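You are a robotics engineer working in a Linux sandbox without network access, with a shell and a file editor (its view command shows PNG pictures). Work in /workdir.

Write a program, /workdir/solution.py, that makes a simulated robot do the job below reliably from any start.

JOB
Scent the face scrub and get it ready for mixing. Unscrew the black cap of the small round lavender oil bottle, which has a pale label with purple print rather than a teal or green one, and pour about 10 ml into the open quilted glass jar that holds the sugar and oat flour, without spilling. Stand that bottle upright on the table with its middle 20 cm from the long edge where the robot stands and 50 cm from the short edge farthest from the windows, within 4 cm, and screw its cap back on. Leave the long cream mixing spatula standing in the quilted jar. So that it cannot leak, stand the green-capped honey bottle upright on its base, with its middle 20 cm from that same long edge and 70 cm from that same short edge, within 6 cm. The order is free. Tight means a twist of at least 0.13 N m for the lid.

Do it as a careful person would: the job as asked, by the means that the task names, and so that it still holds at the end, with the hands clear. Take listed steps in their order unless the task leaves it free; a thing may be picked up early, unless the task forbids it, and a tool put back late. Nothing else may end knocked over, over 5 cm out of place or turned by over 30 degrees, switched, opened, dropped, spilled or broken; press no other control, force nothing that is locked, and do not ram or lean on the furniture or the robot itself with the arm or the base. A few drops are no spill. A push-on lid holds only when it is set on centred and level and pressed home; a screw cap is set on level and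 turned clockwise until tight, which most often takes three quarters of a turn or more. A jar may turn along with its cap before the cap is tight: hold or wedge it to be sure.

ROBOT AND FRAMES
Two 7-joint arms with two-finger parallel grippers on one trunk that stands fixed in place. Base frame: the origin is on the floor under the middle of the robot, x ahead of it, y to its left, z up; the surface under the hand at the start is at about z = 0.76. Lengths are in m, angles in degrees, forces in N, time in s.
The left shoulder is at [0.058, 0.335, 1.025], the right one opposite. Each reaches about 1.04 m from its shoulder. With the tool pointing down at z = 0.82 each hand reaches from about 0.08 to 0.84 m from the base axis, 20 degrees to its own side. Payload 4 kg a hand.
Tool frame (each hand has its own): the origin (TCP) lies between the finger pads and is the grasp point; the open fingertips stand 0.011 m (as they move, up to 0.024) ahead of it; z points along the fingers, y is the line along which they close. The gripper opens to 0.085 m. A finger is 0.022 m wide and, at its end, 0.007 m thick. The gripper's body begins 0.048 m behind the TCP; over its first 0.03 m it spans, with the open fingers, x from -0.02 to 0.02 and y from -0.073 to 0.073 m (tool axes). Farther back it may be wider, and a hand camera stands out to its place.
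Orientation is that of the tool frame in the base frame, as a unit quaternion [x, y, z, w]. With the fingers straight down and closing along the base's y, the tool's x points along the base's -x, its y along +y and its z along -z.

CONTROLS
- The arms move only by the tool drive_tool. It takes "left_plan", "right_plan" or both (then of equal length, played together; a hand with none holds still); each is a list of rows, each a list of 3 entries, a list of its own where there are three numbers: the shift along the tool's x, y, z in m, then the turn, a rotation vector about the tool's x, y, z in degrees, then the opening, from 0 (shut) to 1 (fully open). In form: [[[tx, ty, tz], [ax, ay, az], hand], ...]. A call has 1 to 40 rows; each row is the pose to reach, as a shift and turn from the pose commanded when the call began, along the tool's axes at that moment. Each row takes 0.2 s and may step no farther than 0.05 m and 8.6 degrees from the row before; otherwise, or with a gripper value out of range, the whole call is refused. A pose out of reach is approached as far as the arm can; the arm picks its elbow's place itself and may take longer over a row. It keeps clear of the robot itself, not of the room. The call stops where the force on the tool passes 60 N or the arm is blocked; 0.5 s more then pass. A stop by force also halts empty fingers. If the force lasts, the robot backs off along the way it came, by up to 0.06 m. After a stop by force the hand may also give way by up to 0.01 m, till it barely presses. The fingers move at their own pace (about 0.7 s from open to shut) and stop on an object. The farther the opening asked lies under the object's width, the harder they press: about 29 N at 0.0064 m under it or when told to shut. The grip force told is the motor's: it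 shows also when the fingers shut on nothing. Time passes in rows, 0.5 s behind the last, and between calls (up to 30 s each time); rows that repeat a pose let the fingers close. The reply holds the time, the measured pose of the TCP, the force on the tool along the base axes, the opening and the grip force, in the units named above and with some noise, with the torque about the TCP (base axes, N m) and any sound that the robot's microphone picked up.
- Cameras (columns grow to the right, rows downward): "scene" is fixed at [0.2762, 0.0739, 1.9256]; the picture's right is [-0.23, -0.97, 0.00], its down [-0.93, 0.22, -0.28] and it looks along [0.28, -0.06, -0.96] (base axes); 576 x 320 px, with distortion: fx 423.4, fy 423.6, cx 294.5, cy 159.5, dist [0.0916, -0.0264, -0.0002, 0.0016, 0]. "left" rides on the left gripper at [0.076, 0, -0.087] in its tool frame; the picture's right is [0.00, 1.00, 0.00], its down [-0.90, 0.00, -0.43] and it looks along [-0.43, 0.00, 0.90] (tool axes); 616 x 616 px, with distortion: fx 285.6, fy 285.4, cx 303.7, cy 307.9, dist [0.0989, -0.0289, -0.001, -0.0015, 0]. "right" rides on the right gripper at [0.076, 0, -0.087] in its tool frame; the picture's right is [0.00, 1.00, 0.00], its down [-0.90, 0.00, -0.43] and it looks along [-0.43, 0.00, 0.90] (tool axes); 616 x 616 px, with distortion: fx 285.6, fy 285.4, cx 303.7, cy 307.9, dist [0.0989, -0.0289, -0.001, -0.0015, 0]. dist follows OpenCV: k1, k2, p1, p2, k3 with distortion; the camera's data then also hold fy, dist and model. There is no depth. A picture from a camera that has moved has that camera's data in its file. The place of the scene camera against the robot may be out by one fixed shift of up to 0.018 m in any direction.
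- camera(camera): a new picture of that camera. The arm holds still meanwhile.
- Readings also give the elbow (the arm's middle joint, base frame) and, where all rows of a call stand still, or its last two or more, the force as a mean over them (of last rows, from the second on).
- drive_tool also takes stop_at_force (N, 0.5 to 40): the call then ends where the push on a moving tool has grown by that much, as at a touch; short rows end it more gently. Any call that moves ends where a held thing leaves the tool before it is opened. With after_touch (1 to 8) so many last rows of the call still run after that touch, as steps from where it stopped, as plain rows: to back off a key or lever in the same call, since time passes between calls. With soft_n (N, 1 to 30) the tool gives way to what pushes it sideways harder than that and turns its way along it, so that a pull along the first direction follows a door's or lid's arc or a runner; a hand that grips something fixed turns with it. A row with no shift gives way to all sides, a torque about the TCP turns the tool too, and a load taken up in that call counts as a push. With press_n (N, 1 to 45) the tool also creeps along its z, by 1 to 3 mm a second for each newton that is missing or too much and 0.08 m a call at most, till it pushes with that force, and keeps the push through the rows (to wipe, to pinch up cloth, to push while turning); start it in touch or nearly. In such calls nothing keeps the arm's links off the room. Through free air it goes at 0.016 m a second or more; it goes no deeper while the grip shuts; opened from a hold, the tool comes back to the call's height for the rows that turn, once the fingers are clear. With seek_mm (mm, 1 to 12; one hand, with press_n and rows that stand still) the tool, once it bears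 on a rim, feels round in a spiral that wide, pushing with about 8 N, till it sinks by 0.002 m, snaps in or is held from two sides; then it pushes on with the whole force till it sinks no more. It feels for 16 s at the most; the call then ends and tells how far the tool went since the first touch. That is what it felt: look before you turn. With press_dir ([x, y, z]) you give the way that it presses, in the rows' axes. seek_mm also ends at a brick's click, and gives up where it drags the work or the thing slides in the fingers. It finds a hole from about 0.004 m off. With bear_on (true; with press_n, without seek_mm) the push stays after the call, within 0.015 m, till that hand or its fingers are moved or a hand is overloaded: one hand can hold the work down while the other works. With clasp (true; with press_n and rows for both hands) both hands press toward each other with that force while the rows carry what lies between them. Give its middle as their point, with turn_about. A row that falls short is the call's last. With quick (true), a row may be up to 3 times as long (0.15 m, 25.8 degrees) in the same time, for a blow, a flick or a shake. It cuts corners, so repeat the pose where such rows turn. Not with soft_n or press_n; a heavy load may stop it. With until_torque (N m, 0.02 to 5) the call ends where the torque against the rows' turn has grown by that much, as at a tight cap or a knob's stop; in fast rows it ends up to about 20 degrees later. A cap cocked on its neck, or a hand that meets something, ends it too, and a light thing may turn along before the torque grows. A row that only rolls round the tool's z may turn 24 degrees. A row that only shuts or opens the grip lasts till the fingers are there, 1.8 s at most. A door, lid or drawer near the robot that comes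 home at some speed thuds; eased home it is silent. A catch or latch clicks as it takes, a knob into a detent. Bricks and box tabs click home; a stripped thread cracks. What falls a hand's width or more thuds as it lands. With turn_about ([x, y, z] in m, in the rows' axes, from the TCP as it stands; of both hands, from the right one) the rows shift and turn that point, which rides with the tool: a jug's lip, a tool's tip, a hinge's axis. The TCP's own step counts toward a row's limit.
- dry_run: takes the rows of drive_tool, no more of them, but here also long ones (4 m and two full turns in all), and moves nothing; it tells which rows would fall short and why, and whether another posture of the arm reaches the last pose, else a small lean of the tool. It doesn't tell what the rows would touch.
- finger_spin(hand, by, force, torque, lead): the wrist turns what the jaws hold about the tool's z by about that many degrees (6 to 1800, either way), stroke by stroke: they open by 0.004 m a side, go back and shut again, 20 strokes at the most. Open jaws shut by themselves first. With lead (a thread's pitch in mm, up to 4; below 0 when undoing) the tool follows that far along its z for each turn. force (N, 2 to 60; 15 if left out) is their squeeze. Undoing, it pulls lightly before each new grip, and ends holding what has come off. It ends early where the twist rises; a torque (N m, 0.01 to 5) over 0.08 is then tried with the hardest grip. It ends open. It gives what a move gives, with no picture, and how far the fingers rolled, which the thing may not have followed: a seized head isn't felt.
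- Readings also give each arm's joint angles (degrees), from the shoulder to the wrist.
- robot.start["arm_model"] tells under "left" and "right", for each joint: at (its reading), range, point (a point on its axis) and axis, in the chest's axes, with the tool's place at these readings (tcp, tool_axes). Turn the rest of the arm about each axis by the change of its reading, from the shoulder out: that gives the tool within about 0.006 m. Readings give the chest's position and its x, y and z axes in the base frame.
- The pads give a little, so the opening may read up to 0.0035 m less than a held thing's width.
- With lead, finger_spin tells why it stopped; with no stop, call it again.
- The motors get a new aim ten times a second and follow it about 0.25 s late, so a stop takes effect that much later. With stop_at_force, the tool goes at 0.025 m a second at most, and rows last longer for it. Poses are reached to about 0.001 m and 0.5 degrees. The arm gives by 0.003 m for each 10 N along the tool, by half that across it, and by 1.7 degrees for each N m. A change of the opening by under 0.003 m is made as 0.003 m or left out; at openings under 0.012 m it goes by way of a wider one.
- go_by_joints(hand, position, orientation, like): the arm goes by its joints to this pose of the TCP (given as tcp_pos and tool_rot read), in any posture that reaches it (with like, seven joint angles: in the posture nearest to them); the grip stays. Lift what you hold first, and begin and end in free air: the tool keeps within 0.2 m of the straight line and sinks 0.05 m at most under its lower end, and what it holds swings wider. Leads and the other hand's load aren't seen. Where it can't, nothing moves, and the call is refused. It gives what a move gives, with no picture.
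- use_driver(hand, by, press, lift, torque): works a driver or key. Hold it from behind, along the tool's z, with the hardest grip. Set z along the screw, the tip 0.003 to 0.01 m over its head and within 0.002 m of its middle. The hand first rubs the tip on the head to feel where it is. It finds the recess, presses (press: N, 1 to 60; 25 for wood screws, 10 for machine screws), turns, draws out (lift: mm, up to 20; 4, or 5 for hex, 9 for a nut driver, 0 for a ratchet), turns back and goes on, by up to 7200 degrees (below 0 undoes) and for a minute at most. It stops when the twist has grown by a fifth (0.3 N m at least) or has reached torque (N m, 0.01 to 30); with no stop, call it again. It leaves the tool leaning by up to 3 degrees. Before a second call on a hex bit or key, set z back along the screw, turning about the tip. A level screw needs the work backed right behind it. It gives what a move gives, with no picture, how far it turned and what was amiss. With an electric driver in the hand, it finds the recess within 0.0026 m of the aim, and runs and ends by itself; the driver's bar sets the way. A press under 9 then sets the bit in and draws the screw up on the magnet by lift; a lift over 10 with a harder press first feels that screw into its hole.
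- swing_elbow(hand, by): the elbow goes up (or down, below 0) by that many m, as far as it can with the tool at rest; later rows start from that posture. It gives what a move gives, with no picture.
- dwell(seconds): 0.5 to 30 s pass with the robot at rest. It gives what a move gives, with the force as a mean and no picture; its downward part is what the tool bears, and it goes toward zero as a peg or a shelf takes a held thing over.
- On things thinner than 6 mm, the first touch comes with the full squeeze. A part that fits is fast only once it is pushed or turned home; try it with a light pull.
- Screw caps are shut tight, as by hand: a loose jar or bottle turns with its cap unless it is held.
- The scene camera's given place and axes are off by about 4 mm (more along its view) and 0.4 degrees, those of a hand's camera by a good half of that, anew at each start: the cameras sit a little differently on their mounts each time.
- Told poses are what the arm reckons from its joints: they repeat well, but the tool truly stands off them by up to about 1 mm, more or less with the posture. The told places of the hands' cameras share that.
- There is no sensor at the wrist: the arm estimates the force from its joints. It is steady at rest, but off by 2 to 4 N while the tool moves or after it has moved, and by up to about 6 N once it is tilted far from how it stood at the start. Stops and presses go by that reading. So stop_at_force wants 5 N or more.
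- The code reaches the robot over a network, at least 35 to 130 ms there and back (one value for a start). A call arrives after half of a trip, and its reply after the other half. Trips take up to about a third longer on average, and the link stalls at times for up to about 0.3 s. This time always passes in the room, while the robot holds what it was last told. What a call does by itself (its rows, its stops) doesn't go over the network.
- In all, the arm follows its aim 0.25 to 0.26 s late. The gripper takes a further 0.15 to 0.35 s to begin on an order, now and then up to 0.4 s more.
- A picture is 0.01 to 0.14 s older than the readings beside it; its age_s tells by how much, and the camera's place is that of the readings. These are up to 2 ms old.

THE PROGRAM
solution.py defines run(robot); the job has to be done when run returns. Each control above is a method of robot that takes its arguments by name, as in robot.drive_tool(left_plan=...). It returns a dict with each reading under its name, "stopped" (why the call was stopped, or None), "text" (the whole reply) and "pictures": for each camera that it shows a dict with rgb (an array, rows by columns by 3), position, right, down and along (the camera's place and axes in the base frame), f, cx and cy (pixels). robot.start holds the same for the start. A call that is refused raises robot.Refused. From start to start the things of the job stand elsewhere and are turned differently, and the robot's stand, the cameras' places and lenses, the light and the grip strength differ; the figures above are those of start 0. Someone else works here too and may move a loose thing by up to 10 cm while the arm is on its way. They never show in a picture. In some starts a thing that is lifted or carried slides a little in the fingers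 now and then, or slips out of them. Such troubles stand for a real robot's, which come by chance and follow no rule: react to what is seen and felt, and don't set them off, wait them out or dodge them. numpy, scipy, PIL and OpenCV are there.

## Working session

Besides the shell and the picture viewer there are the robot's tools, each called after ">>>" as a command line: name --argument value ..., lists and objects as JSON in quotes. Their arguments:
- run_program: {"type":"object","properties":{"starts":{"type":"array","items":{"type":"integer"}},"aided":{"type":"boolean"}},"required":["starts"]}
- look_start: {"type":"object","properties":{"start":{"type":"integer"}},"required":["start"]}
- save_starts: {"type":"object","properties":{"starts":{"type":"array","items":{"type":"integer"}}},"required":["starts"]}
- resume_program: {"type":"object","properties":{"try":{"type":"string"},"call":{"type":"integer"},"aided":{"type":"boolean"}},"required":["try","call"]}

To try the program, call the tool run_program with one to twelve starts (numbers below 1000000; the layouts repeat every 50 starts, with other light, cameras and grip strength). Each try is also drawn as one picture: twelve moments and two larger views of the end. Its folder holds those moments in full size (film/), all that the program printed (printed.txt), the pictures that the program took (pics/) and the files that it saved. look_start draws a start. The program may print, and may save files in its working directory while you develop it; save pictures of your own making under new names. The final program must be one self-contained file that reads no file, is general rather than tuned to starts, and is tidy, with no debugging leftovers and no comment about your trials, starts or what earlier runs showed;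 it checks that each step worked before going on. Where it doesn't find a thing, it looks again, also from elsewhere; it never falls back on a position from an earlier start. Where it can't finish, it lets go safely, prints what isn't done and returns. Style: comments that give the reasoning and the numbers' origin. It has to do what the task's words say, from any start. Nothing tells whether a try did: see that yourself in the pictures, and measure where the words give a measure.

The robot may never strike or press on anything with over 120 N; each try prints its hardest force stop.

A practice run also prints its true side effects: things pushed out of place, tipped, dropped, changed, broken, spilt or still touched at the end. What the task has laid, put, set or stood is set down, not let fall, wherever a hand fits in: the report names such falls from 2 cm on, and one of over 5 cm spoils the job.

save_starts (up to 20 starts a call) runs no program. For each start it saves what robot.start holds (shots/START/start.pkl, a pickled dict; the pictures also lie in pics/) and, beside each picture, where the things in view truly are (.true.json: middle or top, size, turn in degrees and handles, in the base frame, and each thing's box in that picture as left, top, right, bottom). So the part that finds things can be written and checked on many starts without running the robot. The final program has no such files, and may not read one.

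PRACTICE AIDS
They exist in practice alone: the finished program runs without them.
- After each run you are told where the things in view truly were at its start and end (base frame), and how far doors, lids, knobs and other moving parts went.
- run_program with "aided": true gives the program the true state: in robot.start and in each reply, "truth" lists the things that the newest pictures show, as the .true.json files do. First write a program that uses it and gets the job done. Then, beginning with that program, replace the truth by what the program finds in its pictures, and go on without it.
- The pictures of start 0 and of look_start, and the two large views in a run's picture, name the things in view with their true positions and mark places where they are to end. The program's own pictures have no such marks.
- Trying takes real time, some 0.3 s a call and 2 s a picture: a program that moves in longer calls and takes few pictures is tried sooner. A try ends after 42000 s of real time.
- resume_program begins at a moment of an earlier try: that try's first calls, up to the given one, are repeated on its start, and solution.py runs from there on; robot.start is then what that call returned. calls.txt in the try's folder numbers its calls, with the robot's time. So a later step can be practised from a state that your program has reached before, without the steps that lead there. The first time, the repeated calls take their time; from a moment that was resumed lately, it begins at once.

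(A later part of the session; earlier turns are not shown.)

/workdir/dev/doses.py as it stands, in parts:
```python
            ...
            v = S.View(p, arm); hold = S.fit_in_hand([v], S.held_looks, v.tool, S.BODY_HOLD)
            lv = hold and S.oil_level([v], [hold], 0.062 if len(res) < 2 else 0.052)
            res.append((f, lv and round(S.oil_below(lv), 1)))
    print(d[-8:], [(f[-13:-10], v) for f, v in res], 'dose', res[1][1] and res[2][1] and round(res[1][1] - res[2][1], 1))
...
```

```bash
cd /workdir; sed -i 's/S.oil_level(\[v\], \[hold\], 0.062 if len(res) < 2 else 0.052)/S.oil_level([v], [hold])/; s/lv and round(S.oil_below(lv), 1)/lv and round(float(S.oil_below(lv)), 1)/' dev/doses.py; python dev/doses.py 035; cat runs/035_start*/printed.txt; md5sum solution.py runs/035_start320/solution.py
```

```text
start320 [('045', 25.2), ('048', 25.4), ('064', 15.5), ('065', 15.5)] dose 9.9
start327 [('051', 25.3), ('054', 25.3), ('074', 16.2), ('075', 16.2)] dose 9.1
start330 [('043', 25.3), ('046', 25.3), ('062', 15.9), ('063', 15.9)] dose 9.4
start331 [('047', 25.4), ('050', 25.2), ('066', 15.0), ('067', 15.0)] dose 10.2
start332 [('044', 25.2), ('047', 25.2), ('063', 15.9), ('064', 15.8)] dose 9.3
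start335 [('044', 25.3), ('047', 25.3), ('063', 15.3), ('064', 15.2)] dose 10.0
start343 [('043', 25.3), ('046', 25.4), ('062', 14.9), ('063', 15.0)] dose 10.5
start347 [('045', 25.2), ('048', 25.2), ('064', 13.9), ('065', 13.9)] dose 11.3
start348 [('046', 25.3), ('049', 25.3), ('065', 15.5), ('066', 15.5)] dose 9.8
start385 [('044', 25.2), ('047', 25.2), ('063', 15.2), ('064', 15.2)] dose 10.0
Trying to stand the spatula in the jar: the spatula slipped out of the fingers.
14f6f5cf754a91b389e6004ceeb8741d  solution.py
14f6f5cf754a91b389e6004ceeb8741d  runs/035_start320/solution.py
```

View /workdir/v_dose_035.png

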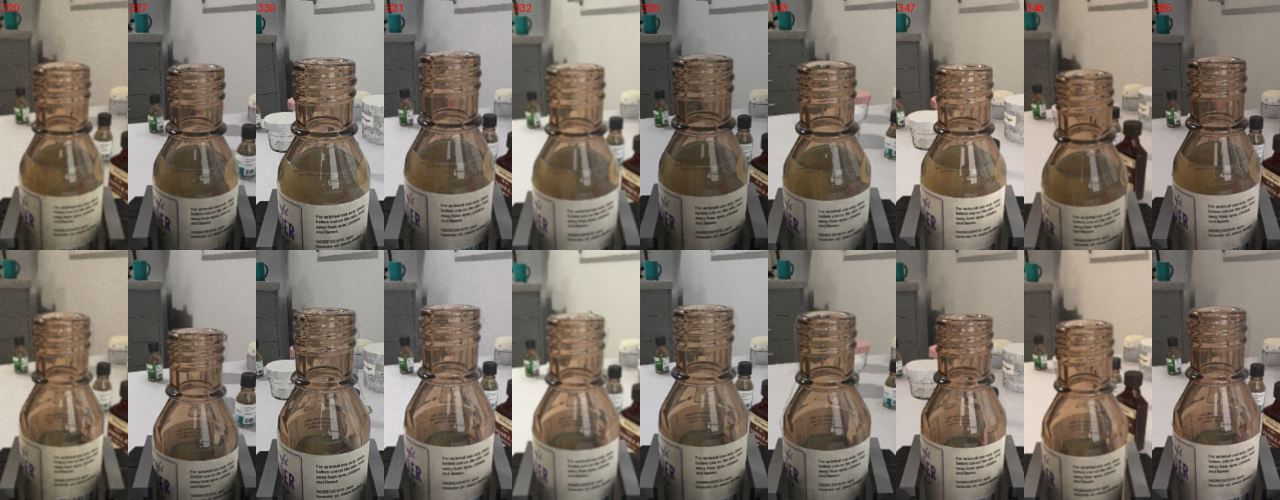

